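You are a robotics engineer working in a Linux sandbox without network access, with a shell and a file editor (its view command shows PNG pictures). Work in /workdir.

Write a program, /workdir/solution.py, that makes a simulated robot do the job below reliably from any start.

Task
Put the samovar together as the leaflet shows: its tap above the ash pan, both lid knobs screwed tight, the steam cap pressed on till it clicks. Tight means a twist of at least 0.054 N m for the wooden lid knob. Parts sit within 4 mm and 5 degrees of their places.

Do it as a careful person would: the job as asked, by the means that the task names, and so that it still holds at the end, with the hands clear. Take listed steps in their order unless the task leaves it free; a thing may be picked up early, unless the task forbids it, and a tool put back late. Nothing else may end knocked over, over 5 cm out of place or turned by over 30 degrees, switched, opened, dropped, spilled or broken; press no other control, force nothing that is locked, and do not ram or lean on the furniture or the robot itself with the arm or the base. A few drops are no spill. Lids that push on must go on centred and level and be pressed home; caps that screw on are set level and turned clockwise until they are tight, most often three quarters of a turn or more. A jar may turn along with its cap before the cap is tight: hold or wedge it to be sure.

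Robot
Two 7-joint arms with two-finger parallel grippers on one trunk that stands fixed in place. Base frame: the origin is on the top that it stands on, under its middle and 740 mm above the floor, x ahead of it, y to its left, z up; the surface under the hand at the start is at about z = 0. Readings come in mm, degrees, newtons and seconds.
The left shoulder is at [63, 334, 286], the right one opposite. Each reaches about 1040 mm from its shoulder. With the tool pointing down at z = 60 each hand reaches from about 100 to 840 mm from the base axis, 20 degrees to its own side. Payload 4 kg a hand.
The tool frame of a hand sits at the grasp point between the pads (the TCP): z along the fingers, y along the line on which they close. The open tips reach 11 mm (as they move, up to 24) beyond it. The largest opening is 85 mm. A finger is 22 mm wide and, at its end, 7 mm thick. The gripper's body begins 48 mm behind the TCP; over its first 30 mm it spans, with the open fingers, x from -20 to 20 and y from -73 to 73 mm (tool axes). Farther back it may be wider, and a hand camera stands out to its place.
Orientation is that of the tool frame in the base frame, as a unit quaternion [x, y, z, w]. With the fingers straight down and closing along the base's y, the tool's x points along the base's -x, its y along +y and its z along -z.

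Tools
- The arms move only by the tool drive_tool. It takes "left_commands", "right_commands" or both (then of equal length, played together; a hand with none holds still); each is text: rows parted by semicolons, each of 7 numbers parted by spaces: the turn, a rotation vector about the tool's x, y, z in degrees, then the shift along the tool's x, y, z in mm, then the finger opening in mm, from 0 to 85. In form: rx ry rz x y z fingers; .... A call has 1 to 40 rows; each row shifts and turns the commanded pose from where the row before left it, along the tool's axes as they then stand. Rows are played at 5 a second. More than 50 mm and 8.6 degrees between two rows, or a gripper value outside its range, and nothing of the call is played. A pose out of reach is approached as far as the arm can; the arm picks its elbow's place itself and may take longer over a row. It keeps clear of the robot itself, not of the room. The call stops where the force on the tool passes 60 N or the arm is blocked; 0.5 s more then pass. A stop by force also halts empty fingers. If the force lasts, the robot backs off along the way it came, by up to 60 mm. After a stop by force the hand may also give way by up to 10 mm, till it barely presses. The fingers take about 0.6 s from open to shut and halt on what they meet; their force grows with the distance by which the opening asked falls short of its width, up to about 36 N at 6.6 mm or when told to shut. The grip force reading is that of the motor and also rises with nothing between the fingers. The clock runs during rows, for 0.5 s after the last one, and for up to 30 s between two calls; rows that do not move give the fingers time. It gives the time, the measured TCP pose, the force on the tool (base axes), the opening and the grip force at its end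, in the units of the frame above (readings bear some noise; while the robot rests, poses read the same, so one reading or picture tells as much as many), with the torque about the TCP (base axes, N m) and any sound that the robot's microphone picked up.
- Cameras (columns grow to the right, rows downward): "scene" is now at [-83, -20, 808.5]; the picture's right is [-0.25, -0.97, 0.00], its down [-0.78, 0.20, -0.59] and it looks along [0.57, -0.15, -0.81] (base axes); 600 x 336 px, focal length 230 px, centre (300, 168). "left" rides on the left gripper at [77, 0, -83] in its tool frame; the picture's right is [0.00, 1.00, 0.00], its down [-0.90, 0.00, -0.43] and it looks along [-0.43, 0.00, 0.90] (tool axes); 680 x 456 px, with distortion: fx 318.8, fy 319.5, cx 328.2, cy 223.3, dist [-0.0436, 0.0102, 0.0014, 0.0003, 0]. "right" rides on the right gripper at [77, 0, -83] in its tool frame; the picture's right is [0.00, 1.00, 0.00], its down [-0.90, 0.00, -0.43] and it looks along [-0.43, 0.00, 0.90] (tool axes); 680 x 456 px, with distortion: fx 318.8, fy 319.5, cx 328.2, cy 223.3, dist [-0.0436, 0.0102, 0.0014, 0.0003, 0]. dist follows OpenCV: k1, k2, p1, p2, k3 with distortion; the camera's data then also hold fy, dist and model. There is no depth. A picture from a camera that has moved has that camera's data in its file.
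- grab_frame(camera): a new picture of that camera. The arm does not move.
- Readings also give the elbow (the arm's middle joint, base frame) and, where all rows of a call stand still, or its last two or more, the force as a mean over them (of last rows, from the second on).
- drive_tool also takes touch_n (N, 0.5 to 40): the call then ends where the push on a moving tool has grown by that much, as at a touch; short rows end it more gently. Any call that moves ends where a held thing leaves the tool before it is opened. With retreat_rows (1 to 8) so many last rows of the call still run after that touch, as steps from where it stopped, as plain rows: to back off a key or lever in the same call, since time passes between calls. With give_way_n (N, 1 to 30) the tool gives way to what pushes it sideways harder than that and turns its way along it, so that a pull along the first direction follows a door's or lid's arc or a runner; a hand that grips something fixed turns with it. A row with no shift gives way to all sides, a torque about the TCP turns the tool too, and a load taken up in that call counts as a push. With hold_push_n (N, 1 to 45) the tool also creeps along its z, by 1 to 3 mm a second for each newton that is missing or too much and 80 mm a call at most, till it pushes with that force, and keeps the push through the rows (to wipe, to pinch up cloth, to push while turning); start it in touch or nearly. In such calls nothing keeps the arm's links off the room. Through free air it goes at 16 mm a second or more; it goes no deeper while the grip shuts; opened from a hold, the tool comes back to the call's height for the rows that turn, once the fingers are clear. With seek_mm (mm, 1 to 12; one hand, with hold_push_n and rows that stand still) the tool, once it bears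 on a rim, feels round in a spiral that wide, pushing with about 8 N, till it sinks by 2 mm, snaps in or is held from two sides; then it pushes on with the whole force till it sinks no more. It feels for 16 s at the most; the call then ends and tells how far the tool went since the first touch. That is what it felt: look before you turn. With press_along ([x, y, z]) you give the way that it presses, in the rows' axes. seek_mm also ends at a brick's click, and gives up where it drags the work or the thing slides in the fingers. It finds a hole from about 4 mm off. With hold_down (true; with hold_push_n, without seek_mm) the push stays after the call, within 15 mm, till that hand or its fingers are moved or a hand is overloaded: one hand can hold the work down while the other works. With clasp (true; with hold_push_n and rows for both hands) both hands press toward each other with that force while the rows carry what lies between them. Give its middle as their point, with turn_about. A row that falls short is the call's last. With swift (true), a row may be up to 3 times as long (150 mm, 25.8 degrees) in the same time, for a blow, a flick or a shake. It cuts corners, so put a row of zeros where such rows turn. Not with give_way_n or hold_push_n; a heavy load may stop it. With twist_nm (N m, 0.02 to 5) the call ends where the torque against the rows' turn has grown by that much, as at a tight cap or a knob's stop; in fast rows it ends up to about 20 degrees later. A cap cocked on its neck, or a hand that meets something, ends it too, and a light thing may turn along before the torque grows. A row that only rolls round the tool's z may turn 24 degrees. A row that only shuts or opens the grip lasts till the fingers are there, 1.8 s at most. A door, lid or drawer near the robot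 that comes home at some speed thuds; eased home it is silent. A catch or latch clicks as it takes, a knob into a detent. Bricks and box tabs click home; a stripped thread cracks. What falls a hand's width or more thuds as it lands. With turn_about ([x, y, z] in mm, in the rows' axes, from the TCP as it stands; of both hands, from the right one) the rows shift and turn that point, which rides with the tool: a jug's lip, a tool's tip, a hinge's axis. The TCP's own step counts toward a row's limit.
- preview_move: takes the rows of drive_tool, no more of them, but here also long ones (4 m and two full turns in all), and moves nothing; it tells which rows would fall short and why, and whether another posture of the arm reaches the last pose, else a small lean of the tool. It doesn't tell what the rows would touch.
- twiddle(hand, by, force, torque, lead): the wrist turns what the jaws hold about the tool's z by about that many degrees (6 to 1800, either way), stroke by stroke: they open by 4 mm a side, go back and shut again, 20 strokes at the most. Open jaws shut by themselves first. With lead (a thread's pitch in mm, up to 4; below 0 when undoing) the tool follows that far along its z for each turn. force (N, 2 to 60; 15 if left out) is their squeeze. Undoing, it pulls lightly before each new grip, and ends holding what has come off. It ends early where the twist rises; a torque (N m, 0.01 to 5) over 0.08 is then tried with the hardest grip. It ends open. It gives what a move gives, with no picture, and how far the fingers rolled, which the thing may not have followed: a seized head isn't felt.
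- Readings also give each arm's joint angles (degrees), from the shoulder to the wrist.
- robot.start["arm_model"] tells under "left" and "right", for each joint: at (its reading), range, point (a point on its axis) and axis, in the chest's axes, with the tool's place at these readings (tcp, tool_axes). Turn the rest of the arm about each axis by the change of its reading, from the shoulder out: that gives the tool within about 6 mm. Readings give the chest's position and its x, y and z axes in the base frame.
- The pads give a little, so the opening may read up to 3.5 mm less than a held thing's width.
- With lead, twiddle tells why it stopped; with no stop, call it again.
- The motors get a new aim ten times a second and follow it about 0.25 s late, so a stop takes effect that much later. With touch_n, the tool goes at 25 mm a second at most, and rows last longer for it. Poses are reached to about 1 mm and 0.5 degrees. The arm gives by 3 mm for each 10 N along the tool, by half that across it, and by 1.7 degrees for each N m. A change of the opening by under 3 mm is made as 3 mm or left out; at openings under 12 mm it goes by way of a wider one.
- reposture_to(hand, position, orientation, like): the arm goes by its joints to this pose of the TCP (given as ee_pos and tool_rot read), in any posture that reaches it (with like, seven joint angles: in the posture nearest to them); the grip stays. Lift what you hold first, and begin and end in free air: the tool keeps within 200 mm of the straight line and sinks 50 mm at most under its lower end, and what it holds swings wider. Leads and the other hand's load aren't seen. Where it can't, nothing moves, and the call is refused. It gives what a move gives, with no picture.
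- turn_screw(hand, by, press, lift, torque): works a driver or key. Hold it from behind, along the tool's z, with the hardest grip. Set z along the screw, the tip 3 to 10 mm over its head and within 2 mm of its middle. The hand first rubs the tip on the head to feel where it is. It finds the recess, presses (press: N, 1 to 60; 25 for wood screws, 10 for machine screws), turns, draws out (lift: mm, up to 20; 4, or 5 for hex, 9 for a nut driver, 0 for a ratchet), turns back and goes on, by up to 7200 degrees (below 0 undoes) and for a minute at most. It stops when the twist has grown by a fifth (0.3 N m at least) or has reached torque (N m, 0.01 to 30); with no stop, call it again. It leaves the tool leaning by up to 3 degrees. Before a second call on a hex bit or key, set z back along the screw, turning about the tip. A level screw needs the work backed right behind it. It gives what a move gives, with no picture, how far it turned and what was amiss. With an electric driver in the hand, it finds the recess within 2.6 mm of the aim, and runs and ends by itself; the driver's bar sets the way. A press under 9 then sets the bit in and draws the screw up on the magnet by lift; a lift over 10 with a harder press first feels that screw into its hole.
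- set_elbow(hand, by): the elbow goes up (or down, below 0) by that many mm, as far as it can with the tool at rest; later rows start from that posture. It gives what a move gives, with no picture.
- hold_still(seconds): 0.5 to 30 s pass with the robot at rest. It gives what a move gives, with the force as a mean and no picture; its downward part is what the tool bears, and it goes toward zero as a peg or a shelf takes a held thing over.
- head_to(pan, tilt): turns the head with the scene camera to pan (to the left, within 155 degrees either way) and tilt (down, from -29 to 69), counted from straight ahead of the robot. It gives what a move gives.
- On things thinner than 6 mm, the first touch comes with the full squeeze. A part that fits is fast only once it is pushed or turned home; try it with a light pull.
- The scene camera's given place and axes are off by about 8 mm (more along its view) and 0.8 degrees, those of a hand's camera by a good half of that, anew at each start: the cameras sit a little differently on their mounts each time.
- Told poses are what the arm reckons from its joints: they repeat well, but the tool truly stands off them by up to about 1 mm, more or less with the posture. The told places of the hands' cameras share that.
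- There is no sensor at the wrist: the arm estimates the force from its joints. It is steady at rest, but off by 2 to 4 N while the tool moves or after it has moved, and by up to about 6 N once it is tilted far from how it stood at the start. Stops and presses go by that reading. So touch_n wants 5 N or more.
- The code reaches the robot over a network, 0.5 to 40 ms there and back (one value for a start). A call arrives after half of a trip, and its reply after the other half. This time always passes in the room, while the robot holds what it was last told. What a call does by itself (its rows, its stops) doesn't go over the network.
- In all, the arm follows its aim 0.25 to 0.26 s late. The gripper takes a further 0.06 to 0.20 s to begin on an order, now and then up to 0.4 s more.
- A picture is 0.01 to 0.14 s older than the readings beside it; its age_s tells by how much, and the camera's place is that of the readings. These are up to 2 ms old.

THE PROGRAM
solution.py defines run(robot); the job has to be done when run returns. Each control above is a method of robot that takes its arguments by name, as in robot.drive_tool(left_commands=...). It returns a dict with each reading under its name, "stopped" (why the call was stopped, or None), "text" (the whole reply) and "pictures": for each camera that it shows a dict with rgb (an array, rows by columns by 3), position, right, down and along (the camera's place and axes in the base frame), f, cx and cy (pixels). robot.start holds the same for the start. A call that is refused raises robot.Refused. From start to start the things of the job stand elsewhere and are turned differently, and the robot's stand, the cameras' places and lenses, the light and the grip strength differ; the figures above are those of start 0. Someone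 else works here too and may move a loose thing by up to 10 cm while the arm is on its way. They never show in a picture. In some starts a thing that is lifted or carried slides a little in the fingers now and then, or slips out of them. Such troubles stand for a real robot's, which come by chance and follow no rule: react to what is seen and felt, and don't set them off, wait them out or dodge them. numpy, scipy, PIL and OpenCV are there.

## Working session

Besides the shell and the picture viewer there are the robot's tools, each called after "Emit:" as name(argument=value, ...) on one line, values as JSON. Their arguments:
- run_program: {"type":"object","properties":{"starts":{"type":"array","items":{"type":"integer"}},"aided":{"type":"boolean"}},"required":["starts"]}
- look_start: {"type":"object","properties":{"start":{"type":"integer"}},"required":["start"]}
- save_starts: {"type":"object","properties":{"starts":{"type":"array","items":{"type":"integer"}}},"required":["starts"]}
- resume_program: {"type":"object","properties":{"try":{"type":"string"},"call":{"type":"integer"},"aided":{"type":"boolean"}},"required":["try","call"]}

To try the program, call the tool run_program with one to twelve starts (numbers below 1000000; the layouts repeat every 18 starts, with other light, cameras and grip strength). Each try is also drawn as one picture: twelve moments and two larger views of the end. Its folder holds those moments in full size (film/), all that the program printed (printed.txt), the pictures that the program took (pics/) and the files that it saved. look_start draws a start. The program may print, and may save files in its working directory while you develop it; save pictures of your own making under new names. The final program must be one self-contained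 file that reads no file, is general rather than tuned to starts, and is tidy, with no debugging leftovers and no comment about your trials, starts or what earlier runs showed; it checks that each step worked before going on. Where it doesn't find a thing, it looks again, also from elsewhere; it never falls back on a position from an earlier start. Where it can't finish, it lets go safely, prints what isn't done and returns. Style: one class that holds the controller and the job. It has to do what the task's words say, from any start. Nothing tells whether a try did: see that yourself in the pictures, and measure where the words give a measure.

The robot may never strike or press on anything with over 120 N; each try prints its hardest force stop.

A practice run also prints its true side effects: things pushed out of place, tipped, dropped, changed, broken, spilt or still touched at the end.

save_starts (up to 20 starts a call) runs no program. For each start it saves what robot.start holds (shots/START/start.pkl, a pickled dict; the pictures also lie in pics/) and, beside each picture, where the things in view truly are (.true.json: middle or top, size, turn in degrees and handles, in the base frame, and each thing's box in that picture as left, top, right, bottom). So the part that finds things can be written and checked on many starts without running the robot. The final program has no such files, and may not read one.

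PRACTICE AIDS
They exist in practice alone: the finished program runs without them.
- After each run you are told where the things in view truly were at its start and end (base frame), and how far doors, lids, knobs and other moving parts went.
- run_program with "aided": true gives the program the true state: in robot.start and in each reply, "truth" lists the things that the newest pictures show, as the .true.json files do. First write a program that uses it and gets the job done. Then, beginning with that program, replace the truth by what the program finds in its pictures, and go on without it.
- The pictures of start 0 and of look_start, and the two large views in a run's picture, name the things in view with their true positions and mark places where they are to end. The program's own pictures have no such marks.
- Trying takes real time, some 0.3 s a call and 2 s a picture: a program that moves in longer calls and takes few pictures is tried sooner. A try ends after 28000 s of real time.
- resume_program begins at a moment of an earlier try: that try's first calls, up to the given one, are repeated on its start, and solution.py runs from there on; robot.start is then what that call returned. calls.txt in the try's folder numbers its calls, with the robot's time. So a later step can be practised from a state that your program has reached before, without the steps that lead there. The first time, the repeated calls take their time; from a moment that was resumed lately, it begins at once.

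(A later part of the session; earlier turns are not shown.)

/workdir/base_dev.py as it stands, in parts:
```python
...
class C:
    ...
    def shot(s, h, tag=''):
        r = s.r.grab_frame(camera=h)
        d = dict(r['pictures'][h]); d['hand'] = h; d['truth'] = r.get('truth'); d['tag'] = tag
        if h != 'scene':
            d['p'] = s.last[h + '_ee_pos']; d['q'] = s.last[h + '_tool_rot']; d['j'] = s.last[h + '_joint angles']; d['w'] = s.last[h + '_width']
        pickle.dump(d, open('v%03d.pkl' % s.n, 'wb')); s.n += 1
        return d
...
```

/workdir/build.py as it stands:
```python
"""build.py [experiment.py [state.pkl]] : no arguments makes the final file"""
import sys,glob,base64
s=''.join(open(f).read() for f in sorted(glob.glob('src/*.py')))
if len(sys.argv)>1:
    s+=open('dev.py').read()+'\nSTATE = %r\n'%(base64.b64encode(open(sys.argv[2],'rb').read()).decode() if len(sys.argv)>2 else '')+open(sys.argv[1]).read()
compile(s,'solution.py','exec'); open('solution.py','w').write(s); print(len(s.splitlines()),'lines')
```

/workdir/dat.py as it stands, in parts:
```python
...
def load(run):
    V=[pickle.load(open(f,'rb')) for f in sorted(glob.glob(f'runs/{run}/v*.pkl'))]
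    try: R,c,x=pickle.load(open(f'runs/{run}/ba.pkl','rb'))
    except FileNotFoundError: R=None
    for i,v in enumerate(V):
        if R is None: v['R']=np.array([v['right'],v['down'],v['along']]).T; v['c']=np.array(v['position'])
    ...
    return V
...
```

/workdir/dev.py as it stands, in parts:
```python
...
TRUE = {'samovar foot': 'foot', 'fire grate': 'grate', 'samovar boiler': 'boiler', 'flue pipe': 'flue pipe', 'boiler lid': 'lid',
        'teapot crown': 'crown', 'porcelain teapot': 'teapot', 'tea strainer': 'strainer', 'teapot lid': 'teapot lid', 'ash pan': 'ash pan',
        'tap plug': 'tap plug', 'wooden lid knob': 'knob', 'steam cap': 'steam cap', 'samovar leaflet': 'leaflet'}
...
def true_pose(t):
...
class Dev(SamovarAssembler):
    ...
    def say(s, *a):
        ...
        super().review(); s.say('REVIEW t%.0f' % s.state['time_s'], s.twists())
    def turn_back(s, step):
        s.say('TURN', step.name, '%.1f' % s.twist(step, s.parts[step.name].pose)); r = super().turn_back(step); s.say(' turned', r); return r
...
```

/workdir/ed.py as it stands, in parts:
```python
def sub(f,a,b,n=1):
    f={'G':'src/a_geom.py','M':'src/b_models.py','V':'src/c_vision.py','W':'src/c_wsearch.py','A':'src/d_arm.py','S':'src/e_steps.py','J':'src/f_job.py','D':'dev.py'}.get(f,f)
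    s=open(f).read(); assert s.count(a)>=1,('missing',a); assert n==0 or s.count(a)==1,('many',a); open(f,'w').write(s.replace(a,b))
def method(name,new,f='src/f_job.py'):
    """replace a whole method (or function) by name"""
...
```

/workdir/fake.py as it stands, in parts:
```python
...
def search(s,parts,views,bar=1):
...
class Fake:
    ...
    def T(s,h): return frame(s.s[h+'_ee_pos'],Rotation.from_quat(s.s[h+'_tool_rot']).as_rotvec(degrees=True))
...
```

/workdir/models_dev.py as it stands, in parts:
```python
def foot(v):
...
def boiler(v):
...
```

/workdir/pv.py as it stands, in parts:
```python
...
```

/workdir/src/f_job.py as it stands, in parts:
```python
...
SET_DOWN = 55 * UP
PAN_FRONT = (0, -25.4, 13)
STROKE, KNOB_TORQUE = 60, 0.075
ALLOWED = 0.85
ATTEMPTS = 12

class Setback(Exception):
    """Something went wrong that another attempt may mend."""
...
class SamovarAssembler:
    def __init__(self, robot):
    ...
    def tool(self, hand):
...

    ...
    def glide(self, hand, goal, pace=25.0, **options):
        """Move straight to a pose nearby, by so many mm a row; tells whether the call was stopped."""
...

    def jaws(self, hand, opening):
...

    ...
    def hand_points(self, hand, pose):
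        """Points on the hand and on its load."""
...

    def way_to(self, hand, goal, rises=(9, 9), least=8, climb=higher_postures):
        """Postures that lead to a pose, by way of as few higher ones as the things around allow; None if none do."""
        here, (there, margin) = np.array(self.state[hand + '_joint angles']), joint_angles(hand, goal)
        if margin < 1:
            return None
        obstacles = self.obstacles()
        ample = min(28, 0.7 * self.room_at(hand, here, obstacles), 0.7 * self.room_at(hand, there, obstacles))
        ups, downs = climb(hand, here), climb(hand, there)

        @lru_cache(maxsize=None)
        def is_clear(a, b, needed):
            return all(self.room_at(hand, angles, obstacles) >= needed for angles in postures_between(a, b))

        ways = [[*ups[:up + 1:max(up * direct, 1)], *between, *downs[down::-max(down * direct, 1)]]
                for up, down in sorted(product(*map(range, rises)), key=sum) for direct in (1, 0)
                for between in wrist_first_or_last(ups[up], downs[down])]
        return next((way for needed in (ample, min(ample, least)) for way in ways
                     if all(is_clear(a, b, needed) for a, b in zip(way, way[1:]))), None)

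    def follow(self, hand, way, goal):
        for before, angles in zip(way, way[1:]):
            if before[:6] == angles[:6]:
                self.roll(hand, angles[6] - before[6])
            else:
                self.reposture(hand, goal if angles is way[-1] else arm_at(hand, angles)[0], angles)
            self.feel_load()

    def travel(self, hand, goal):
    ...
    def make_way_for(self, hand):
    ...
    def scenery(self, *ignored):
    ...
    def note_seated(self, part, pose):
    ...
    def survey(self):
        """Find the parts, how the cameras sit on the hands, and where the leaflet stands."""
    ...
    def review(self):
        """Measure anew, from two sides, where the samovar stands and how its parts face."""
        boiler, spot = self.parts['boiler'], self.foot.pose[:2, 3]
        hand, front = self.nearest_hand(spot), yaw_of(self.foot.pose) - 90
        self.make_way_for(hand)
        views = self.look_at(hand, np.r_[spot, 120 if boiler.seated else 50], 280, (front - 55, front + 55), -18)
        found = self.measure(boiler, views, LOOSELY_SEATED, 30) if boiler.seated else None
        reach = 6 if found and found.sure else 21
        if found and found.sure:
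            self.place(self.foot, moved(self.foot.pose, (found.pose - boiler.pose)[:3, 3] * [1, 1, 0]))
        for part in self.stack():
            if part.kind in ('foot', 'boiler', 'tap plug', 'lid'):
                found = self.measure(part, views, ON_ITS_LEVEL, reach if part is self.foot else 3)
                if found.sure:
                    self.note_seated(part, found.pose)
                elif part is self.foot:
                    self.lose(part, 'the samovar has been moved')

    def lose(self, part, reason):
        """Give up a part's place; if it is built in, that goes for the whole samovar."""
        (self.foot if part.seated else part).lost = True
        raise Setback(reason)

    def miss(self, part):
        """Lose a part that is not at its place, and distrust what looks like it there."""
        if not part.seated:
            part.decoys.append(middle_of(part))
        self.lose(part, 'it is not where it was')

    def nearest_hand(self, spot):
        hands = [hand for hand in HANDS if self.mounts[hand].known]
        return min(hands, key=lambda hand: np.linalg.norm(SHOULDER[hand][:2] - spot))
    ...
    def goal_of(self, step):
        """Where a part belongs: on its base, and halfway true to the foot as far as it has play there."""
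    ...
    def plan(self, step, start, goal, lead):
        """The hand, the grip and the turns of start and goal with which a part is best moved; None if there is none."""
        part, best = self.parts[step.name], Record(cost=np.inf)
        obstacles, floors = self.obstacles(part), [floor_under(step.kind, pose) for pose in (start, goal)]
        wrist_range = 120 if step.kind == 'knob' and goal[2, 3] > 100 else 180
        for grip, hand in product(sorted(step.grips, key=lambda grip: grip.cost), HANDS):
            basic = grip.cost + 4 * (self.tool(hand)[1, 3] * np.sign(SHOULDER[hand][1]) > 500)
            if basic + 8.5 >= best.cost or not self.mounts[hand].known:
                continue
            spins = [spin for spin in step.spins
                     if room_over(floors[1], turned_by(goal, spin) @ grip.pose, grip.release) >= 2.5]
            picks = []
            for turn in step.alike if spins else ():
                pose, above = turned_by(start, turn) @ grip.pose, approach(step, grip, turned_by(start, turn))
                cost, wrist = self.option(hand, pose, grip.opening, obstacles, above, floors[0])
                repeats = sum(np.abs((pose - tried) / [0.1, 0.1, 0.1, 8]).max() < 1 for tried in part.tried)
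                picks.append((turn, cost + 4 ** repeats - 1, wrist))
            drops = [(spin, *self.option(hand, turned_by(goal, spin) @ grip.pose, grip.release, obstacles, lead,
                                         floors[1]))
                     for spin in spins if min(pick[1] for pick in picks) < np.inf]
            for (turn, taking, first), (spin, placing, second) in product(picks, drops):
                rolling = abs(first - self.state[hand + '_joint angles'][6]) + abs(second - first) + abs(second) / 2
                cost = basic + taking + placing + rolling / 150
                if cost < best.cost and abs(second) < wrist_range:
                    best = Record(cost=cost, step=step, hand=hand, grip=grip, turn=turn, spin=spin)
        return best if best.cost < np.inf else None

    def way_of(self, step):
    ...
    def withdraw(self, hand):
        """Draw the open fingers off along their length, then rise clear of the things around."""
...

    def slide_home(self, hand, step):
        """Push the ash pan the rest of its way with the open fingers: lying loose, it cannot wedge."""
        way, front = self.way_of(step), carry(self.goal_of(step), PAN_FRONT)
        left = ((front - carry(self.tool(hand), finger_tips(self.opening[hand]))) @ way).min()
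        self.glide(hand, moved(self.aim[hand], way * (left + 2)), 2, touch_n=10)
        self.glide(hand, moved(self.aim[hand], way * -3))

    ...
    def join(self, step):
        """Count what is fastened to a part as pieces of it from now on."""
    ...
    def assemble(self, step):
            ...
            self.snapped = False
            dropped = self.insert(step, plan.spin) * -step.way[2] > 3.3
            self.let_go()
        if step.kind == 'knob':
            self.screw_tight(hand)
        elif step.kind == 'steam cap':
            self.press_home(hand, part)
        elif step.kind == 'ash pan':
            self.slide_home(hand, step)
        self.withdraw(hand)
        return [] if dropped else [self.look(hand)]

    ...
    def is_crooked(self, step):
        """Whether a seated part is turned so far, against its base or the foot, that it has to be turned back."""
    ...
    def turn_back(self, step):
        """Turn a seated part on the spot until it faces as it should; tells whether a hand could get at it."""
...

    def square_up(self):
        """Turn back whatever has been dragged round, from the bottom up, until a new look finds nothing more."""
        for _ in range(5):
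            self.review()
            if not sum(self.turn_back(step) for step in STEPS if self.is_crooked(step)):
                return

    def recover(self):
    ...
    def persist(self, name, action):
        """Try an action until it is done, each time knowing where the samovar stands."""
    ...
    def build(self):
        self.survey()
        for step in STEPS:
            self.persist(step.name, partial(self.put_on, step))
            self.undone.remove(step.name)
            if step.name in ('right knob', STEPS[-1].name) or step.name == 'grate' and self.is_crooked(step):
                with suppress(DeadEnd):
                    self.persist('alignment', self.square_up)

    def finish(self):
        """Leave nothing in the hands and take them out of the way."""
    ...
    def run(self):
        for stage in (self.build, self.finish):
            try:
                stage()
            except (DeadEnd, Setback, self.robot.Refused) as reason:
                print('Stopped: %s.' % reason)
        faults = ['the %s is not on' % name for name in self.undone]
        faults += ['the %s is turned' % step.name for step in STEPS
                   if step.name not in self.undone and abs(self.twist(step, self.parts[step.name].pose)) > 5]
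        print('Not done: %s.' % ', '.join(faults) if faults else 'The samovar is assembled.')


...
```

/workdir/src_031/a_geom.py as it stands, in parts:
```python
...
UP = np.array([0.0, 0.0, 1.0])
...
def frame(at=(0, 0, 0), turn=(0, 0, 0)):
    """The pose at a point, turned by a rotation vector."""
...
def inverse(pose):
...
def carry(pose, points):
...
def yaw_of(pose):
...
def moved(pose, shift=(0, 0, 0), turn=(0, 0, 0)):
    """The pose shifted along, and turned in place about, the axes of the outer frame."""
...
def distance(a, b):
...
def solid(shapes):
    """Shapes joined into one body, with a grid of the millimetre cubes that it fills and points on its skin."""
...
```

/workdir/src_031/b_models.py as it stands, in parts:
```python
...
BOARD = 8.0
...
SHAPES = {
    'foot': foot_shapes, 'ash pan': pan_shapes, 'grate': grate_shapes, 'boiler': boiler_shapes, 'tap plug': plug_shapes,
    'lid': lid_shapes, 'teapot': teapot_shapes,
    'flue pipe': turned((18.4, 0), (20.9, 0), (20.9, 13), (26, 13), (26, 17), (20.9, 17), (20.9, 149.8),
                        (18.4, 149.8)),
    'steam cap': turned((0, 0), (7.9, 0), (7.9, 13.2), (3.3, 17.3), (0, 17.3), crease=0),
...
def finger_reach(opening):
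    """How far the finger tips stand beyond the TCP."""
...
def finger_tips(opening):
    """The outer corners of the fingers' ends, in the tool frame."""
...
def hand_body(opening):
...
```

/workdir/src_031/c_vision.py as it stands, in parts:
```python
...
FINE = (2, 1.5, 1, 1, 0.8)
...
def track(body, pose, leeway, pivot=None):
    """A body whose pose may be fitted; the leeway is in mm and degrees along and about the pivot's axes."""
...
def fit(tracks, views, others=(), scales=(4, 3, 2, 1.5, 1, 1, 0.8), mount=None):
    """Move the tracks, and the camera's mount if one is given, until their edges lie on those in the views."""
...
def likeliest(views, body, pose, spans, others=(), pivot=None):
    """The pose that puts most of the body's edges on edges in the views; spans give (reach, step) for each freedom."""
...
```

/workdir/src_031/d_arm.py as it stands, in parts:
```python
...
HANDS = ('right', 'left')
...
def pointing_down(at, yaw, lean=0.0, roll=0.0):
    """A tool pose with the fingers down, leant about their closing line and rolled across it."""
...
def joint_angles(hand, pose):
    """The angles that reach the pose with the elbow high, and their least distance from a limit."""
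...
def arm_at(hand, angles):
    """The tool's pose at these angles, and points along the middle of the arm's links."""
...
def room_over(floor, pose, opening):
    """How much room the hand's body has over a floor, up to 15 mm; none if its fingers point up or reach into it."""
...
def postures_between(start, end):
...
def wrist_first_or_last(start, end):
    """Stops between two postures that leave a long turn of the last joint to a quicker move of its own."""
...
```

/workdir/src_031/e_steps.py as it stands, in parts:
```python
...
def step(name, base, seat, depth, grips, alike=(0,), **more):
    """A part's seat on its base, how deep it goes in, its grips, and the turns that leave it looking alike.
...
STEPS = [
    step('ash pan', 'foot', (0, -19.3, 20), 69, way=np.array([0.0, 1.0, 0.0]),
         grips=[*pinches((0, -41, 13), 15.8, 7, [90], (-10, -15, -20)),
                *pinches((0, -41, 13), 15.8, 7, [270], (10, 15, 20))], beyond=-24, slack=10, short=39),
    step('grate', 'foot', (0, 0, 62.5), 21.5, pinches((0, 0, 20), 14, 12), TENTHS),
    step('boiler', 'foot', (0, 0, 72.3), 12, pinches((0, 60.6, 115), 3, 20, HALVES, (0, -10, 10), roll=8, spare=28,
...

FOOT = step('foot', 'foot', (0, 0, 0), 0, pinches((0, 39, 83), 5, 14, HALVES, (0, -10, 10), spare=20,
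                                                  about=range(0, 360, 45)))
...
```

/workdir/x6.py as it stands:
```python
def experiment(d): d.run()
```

```bash
cd /workdir && cat > e1.py <<'E'
from ed import *
sub('S', """FOOT = step('foot',""", """PAN, PAN_FRONT, PAN_KNOB = STEPS[0], (0, -25.4, 13), (0, -46.8, 14)
# Tool poses in the ash pan's frame at which the shut fingers touch its knob from under the tap and the boiler.
POKES = [pointing_down(PAN_KNOB, 180 + 90 * side, side * lean, roll)
         @ frame((-11 * side, 0, 4 - lean / 20 - finger_reach(0)))
         for side in (-1, 1) for lean, roll in [*product((5, 15, 25), (-58, -54, 54, 58)), *product((62, 66), (-15, 0, 15))]]

FOOT = step('foot',""")
sub('J', "PAN_FRONT = (0, -25.4, 13)\n", "")
method('option', '''
    def option(self, hand, pose, opening, obstacles, shifts, floor):
        """How awkward it is to reach the pose by way of these shifts (infinite if it can't be); the wrist's angle."""
        room = room_over(floor, pose, opening)
        for shift in (0, *shifts):
            if room >= 2.5:
                points = carry(moved(pose, shift), hand_body(round(opening)).skin[::3])
                room = min(room, obstacles.query(points, distance_upper_bound=room)[0].min())
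        angles, margin = joint_angles(hand, pose) if room >= 2.5 else (None, 0)
        if margin < 4:
            return np.inf, 0
        higher, higher_margin = joint_angles(hand, moved(pose, shifts[-1]))
        margin, room = min(margin, higher_margin), min(room, obstacles.query(arm_at(hand, angles)[1][4:])[0].min() - 75)
        if margin < 4 or room < 2.5 or np.abs(angles - higher).max() > 60:
            return np.inf, 0
        return 40 / room + 40 / min(margin, 25), angles[6]
''')
sub('J', "self.option(hand, pose, grip.opening, obstacles, above, floors[0])", "self.option(hand, pose, grip.opening, obstacles, shifts_to(above), floors[0])")
sub('J', """grip.release, obstacles, lead,
                                         floors[1]))""", """grip.release, obstacles,
                                         shifts_to(lead), floors[1]))""")
open('src/e_steps.py','a').write('''

def shifts_to(lead):
    return 20 * UP, 40 * UP, lead / 2, lead
''')
method('slide_home', '''
    def slide_home(self, hand, point):
        """Push the ash pan the rest of its way by a point of it: lying loose, it cannot wedge."""
        way, front = self.way_of(PAN), carry(self.goal_of(PAN), point)
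        left = ((front - carry(self.tool(hand), finger_tips(self.opening[hand]))) @ way).min()
        self.glide(hand, moved(self.aim[hand], way * (left + 2)), 2, touch_n=10)
        self.glide(hand, moved(self.aim[hand], way * -3))
''')
sub('J', "self.slide_home(hand, step)", "self.slide_home(hand, PAN_FRONT)")
sub('J', """    def square_up(self):
        \"\"\"Turn back whatever has been dragged round, from the bottom up, until a new look finds nothing more.\"\"\"
        for _ in range(5):
            self.review()
            if not sum(self.turn_back(step) for step in STEPS if self.is_crooked(step)):
                return
""", '''    def pan_gap(self):
        """How far the ash pan has slid out since it was put in."""
        pan = self.parts[PAN.name]
        return (self.goal_of(PAN) - pan.pose)[:3, 3] @ self.way_of(PAN) if pan.seated else 0

    def push_pan_back(self):
        """Push the ash pan home again with the shut fingers; tells whether a hand could get at it."""
        obstacles, back, choices = self.obstacles(self.parts[PAN.name]), -self.way_of(PAN) * (self.pan_gap() + 8), []
        for hand, poke in product(HANDS, POKES):
            pose = self.goal_of(PAN) @ poke
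            shifts = [back / 2, *[back - far * pose[:3, 2] for far in (0, 20, 40, 60)]]
            choices.append((self.option(hand, pose, 0, obstacles, shifts, BOARD)[0], hand, moved(pose, back)))
        cost, hand, pose = min(choices, key=lambda choice: choice[0])
        if cost == np.inf:
            return False
        self.make_way_for(hand)
        self.jaws(hand, 0)
        self.travel(hand, pose @ frame(-60 * UP))
        if self.glide(hand, pose, 5, touch_n=8):
            raise Setback('the fingers met something')
        self.slide_home(hand, PAN_KNOB)
        self.glide(hand, pose, 5)
        self.glide(hand, pose @ frame(-30 * UP), 8)
        self.withdraw(hand)
        return True

    def square_up(self):
        """Put right whatever has slid out or been dragged round, from the bottom up, until a new look finds no more."""
        for _ in range(6):
            self.review()
            pushed = self.pan_gap() > PAN_PLAY and self.push_pan_back()
            if not pushed and not sum(self.turn_back(step) for step in STEPS if self.is_crooked(step)):
                return
''')
sub('J', "ALLOWED = 0.85\n", "ALLOWED, PAN_PLAY = 0.85, 2.5\n")
sub('J', """                    self.lose(part, 'the samovar has been moved')

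    def lose(""", '''                    self.lose(part, 'the samovar has been moved')
        if self.parts[PAN.name].seated:
            self.gauge_pan(views)

    def gauge_pan(self, views):
        """Measure how far the ash pan stands out of the foot."""
        pan, goal = self.parts[PAN.name], self.goal_of(PAN)
        others, front = self.scenery(pan), solid(SHAPES[pan.kind]()[1:])
        pose = likeliest(views, front, goal @ frame((0, -19, 0)), dict(x=(1, 1), y=(20, 1)), others, goal)
        found = fit([track(pan.body, pose, [1, 1.5, 0.3, 0, 0, 1.5], pose)], views, others, FINE)
        if found.score > 0.3:
            pan.pose = found.pose
        return found

    def lose(''')
sub('J', """            if step.name in ('right knob', STEPS[-1].name) or step.name == 'grate' and self.is_crooked(step):
""", """            if (step.name in ('right knob', STEPS[-1].name) or self.pan_gap() > PAN_PLAY
                    or step.name == 'grate' and self.is_crooked(step)):
""")
sub('J', """        print('Not done: %s.'""", """        faults += ['the ash pan stands out'] * int(self.pan_gap() > 4)
        print('Not done: %s.'""")
E
PYTHONPATH=. python e1.py && cat > t44.py <<'E'
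from off import *
import sys
class R: start=None
def make(shot):
    d=SamovarAssembler.__new__(SamovarAssembler); st={h+'_ee_pos':[0,0,0] for h in HANDS}; st.update({h+'_tool_rot':[0,1,0,0] for h in HANDS}); R.start=st
    d.__init__(R)
    for k,p in d.parts.items():
        p.pose=shot['poses'][k]; p.lost=p.pose is None; p.seated=k in shot['seated']
    return d
for run in sorted(glob.glob('runs/02[89]*')):
    shots=pickle.load(open(run+'/shots.pkl','rb')); lf=pickle.load(open(sorted(glob.glob(run+'/state*.pkl'))[-1],'rb'))['leaflet']; out=[]
    for want in ('boiler','teapot lid'):
        s=next((s for s in shots if want in s['seated']),None)
        if s is None: continue
        d=make(s); d.leaflet=lf; ob=d.obstacles(d.parts['ash pan']); back=-d.way_of(PAN)*24; ch=[]
        for hand,(i,poke) in product(HANDS,enumerate(POKES)):
            pose=d.goal_of(PAN)@poke; shifts=[back/2,*[back-far*pose[:3,2] for far in (0,20,40,60)]]
            ch.append((d.option(hand,pose,0,ob,shifts,BOARD)[0],hand[0],i))
        ch=sorted(c for c in ch if c[0]<1e9); out.append('%2d %s'%(len(ch),['%.0f%s%d'%c for c in ch[:2]]))
    print(run[-3:],d.foot.pose[:2,3].round(),round(yaw_of(d.foot.pose)),*out)
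E
python t44.py
```

```text
200 [ 474. -213.] 99 15 ['5r1', '7r0'] 19 ['6r1', '7l2']
201 [ 509. -157.] 93  7 ['5r1', '7r5'] 12 ['6r1', '6l2']
202 [ 501. -197.] 103  7 ['5r1', '7r0'] 17 ['5l2', '6r2']
203 [378.  84.] 55 17 ['5l1', '7l0'] 23 ['5l1', '7r31']
204 [ 474. -154.] 96  9 ['5r1', '7r5'] 16 ['6l2', '6r1']
205 [ 474. -211.] 86 13 ['5r1', '6r5'] 13 ['6l2', '6r1']
206 [ 502. -192.] 99 13 ['5r1', '7r0'] 17 ['5l2', '6r2']
207 [ 464. -176.] 68 12 ['5r1', '6r5'] 12 ['6r1', '6l2']
208 [ 484. -212.] 89 19 ['5r1', '7r0'] 19 ['5l2', '6l6']
209 [ 484. -212.] 89
210 [ 493. -166.] 80 10 ['5r1', '6r5']  9 ['7r0', '9r4']
211 [ 493. -166.] 80
205 [ 473. -209.] 88 13 ['5r1', '6r5'] 13 ['5r1', '7r5']
209 [ 517. -187.] 86 12 ['5r1', '6r5'] 12 ['7r0', '7l2']
211 [ 475. -190.] 100  9 ['5r1', '7r0'] 17 ['5l2', '5l6']
212 [ 495. -201.] 83 14 ['5r1', '6r5']
213 [ 505. -217.] 91 11 ['5r1', '7r0']
214 [ 514. -175.] 109  3 ['6r1', '8r0'] 15 ['6l2', '6r2']
215 [ 500. -180.] 57  9 ['5r1', '6r5']  9 ['6r1', '7r0']
216 [ 504. -165.] 57  9 ['5r1', '6r5']  9 ['6r1', '7r0']
217 [ 502. -195.] 72  9 ['5r1', '6r5']  9 ['5r1', '7r5']
218 [ 473. -213.] 100 15 ['5r1', '7r0']
219 [ 511. -157.] 94  7 ['5r1', '7r0'] 10 ['6r1', '6l2']
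221 [379.  85.] 56 17 ['5l1', '7r31'] 24 ['6l1', '6l2']
```

```bash
cd /workdir && for r in 035 036 037 038; do echo == $r; cat runs/${r}_start306/printed.txt | cut -c1-420; tail -4 runs/${r}_start306/calls.txt | tr '\n' ';'; echo; done; sed -n 270,297p runs/031_start306/calls.txt | tr '\n' ';'; echo; cat runs/031_start306/printed.txt | head -5; python pv.py 031_start306 262 300 0.5
```

```text
== 035
{'stopped': None, 'left_ee_pos': [299.4, 539.9, 380.1], 'left_ft_force': [-0.8, 0.8, 0.9], 'left_width': 0.0, 'left_joint angles': [-36.0, 0.6, 5.5, 92.5, 0.1, 87.1, 41.4], 'right_ee_pos': [300.1, -539.8, 380.0], 'right_ft_force': [0.4, 1.6, -1.0], 'right_width': 85.2, 'right_joint angles': [-35.1, 0.6, 6.4, 92.6, 0.0, 87.0, 41.6]} []
287 444.5 s reposture_to;288 445.2 s drive_tool;289 445.2 s grab_frame;290 451.0 s reposture_to;
== 036
{'stopped': None, 'left_ee_pos': [300.0, 539.9, 380.0], 'left_ft_force': [-0.9, 0.7, 0.8], 'left_width': 0.0, 'left_joint angles': [-35.9, 0.6, 5.4, 92.4, 0.1, 87.1, 41.4], 'right_ee_pos': [634.2, 14.0, 78.5], 'right_ft_force': [-0.8, -0.3, -1.2], 'right_width': 85.2, 'right_joint angles': [30.5, 61.9, -0.9, 45.9, 0.9, 72.3, -2.0]} []
289 445.2 s grab_frame;290 451.0 s reposture_to;291 451.7 s drive_tool;292 455.8 s reposture_to;
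== 037
{'stopped': None, 'left_ee_pos': [300.0, 539.9, 380.0], 'left_ft_force': [-0.8, 0.8, 0.7], 'left_width': 0.0, 'left_joint angles': [-35.9, 0.6, 5.4, 92.4, 0.1, 87.1, 41.4], 'right_ee_pos': [634.2, 13.9, 78.5], 'right_ft_force': [-0.8, -0.5, -1.4], 'right_width': 34.8, 'right_joint angles': [30.5, 61.9, -0.9, 46.0, 0.9, 72.3, -2.0]} []
290 451.0 s reposture_to;291 451.7 s drive_tool;292 455.8 s reposture_to;293 456.9 s drive_tool;
== 038
{'stopped': None, 'left_ee_pos': [598.6, 33.1, 335.0], 'left_ft_force': [0.6, 0.0, 0.0], 'left_width': 85.2, 'left_joint angles': [28.4, 47.7, -1.4, 28.5, 1.1, 104.1, 134.6], 'right_ee_pos': [300.1, -539.6, 380.2], 'right_ft_force': [0.1, 1.1, -0.8], 'right_width': 34.8, 'right_joint angles': [-36.1, 0.6, 5.4, 92.5, -0.1, 87.1, 41.5]} []
298 464.0 s drive_tool;299 469.5 s reposture_to;300 470.8 s drive_tool;301 470.8 s grab_frame;
270 408.5 s reposture_to;271 409.8 s drive_tool;272 409.9 s grab_frame;273 412.8 s drive_tool;274 412.8 s grab_frame;275 415.7 s drive_tool;276 415.7 s grab_frame;277 418.7 s drive_tool;278 418.7 s grab_frame;279 423.2 s drive_tool;280 427.8 s reposture_to;281 428.5 s drive_tool;282 431.5 s drive_tool;283 435.3 s reposture_to;284 436.0 s drive_tool;285 436.0 s grab_frame;286 441.6 s drive_tool;287 444.5 s reposture_to;288 445.2 s drive_tool;289 445.2 s grab_frame;290 451.0 s reposture_to;291 451.7 s drive_tool;292 456.1 s reposture_to;293 457.2 s drive_tool;294 457.2 s grab_frame;295 458.7 s drive_tool;296 459.7 s drive_tool;297 463.6 s reposture_to;
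Setback with the left knob: it is not where it was.
Setback with the left knob: it is not where it was.
Setback with the left knob: it is not where it was.
Setback with the left knob: the grip is not as it should be.
Setback with the left knob: the samovar has been moved.
```

View /workdir/pics/a.png

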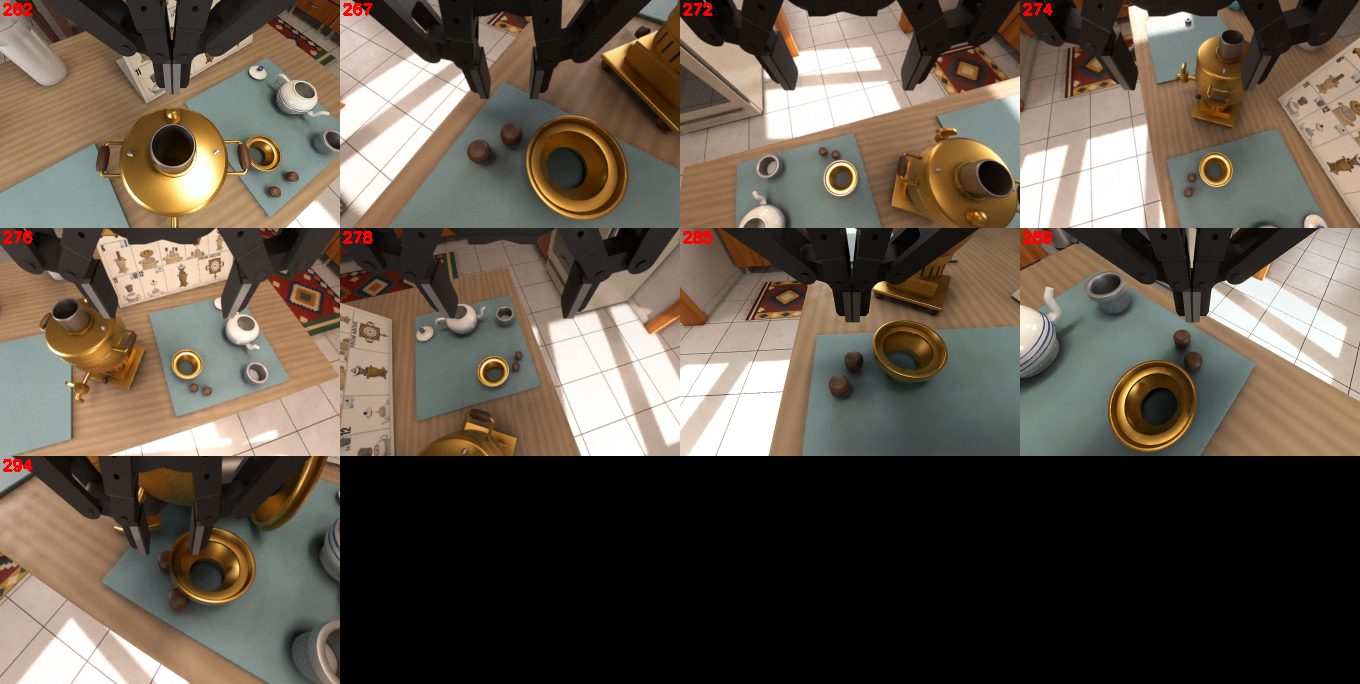

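```bash
cd /workdir && cat > e2.py <<'E'
from ed import *
method('room_at', '''
    def room_at(self, hand, angles, obstacles, enough=40):
        """How much room the arm, its hand and their load have at these angles, up to what is enough."""
        pose, links = arm_at(hand, angles)
        points = self.hand_points(hand, pose)
        return min(enough, points[:, 2].min() - 8, obstacles.query(points, distance_upper_bound=enough)[0].min(),
                   obstacles.query(links[4:], distance_upper_bound=enough + 65)[0].min() - 65)
''')
method('way_to', '''
    def way_to(self, hand, goal, rises=(9, 9), least=8, climb=higher_postures):
        """Postures that lead to a pose, by way of as few higher ones as the things around allow; None if none do.

        An empty hand keeps the more room the farther it is into a swing, as the arm may stray from it there.
        """
        here, (there, margin) = np.array(self.state[hand + '_joint angles']), joint_angles(hand, goal)
        if margin < 1:
            return None
        obstacles = self.obstacles()
        ample = min(28, 0.7 * self.room_at(hand, here, obstacles), 0.7 * self.room_at(hand, there, obstacles))
        ups, downs = climb(hand, here), climb(hand, there)

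        @lru_cache(maxsize=None)
        def is_clear(a, b, room, growth):
            postures, length = postures_between(a, b), distance(arm_at(hand, a)[0], arm_at(hand, b)[0])
            needs = room + np.minimum(growth * length * (0.5 - np.abs(np.linspace(-0.5, 0.5, len(postures)))), 50)
            return all(self.room_at(hand, angles, obstacles, need) >= need for angles, need in zip(postures, needs))

        ways = [[*ups[:up + 1:max(up * direct, 1)], *between, *downs[down::-max(down * direct, 1)]]
                for up, down in sorted(product(*map(range, rises)), key=sum) for direct in (1, 0)
                for between in wrist_first_or_last(ups[up], downs[down])]
        demands = (ample, 0 if self.held else 0.25), (ample, 0), (min(ample, least), 0)
        return next((way for demand in demands for way in ways
                     if all(is_clear(a, b, *demand) for a, b in zip(way, way[1:]))), None)
''')
sub('D', "    def turn_back(s, step):", '''    def gauge_pan(s, views):
        found = super().gauge_pan(views); T = {TRUE.get(t['name']): t for t in s.robot.truth}
        true = '%.1f' % (inverse(true_pose(T['foot'])) @ [*T['ash pan']['centre'], 1])[1] if 'foot' in T and 'ash pan' in T else '?'
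        s.say('GAUGE %.2f/%d' % (found.score, found.seen), 'gap %.1f' % s.pan_gap(), 'true y', true); return found
    def push_pan_back(s):
        s.say('PUSH t%.0f' % s.state['time_s']); r = super().push_pan_back(); s.say(' pushed', r); return r
    def turn_back(s, step):''')
E
PYTHONPATH=. python e2.py && cat > xc.py <<'E'
def experiment(d):
    d.survey(); gap = [4, 7, 10, 14, 18, 22, 27, 0][int(abs(d.foot.pose[0, 3] * 1000)) % 8]; d.say('GAP', gap)
    def slide(hand, point): SamovarAssembler.slide_home(d, hand, np.add(point, (0, -gap - 2 * bool(gap), 0)))
    def confirm(step, views): d.parts[step.name].seated = True; d.note_seated(d.parts[step.name], d.goal_of(step))
    d.slide_home, d.confirm = slide, confirm
    d.persist('ash pan', partial(d.put_on, STEPS[0])); del d.slide_home, d.confirm
    for st in STEPS[1:3]: d.persist(st.name, partial(d.put_on, st))
    d.persist('alignment', d.square_up); d.finish()
    print('\n'.join(l for l in d.lines if re.search('GAP|GAUGE|ush|SETB', l)))
E
python build.py x6.py && python fake.py 0 quiet 2>&1 | tail -5 && python fake.py 5 quiet 2>&1 | tail -3 && python build.py xc.py
```

```text
2267 lines
The samovar is assembled.
0 sim 878 {'drive': 358, 'roll': 82, 'reposture': 201, 'twiddle': 238} cpu 15
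   nudge 8.1
The samovar is assembled.
5 sim 908 {'drive': 363, 'roll': 91, 'reposture': 216, 'twiddle': 238} cpu 17
2275 lines
```

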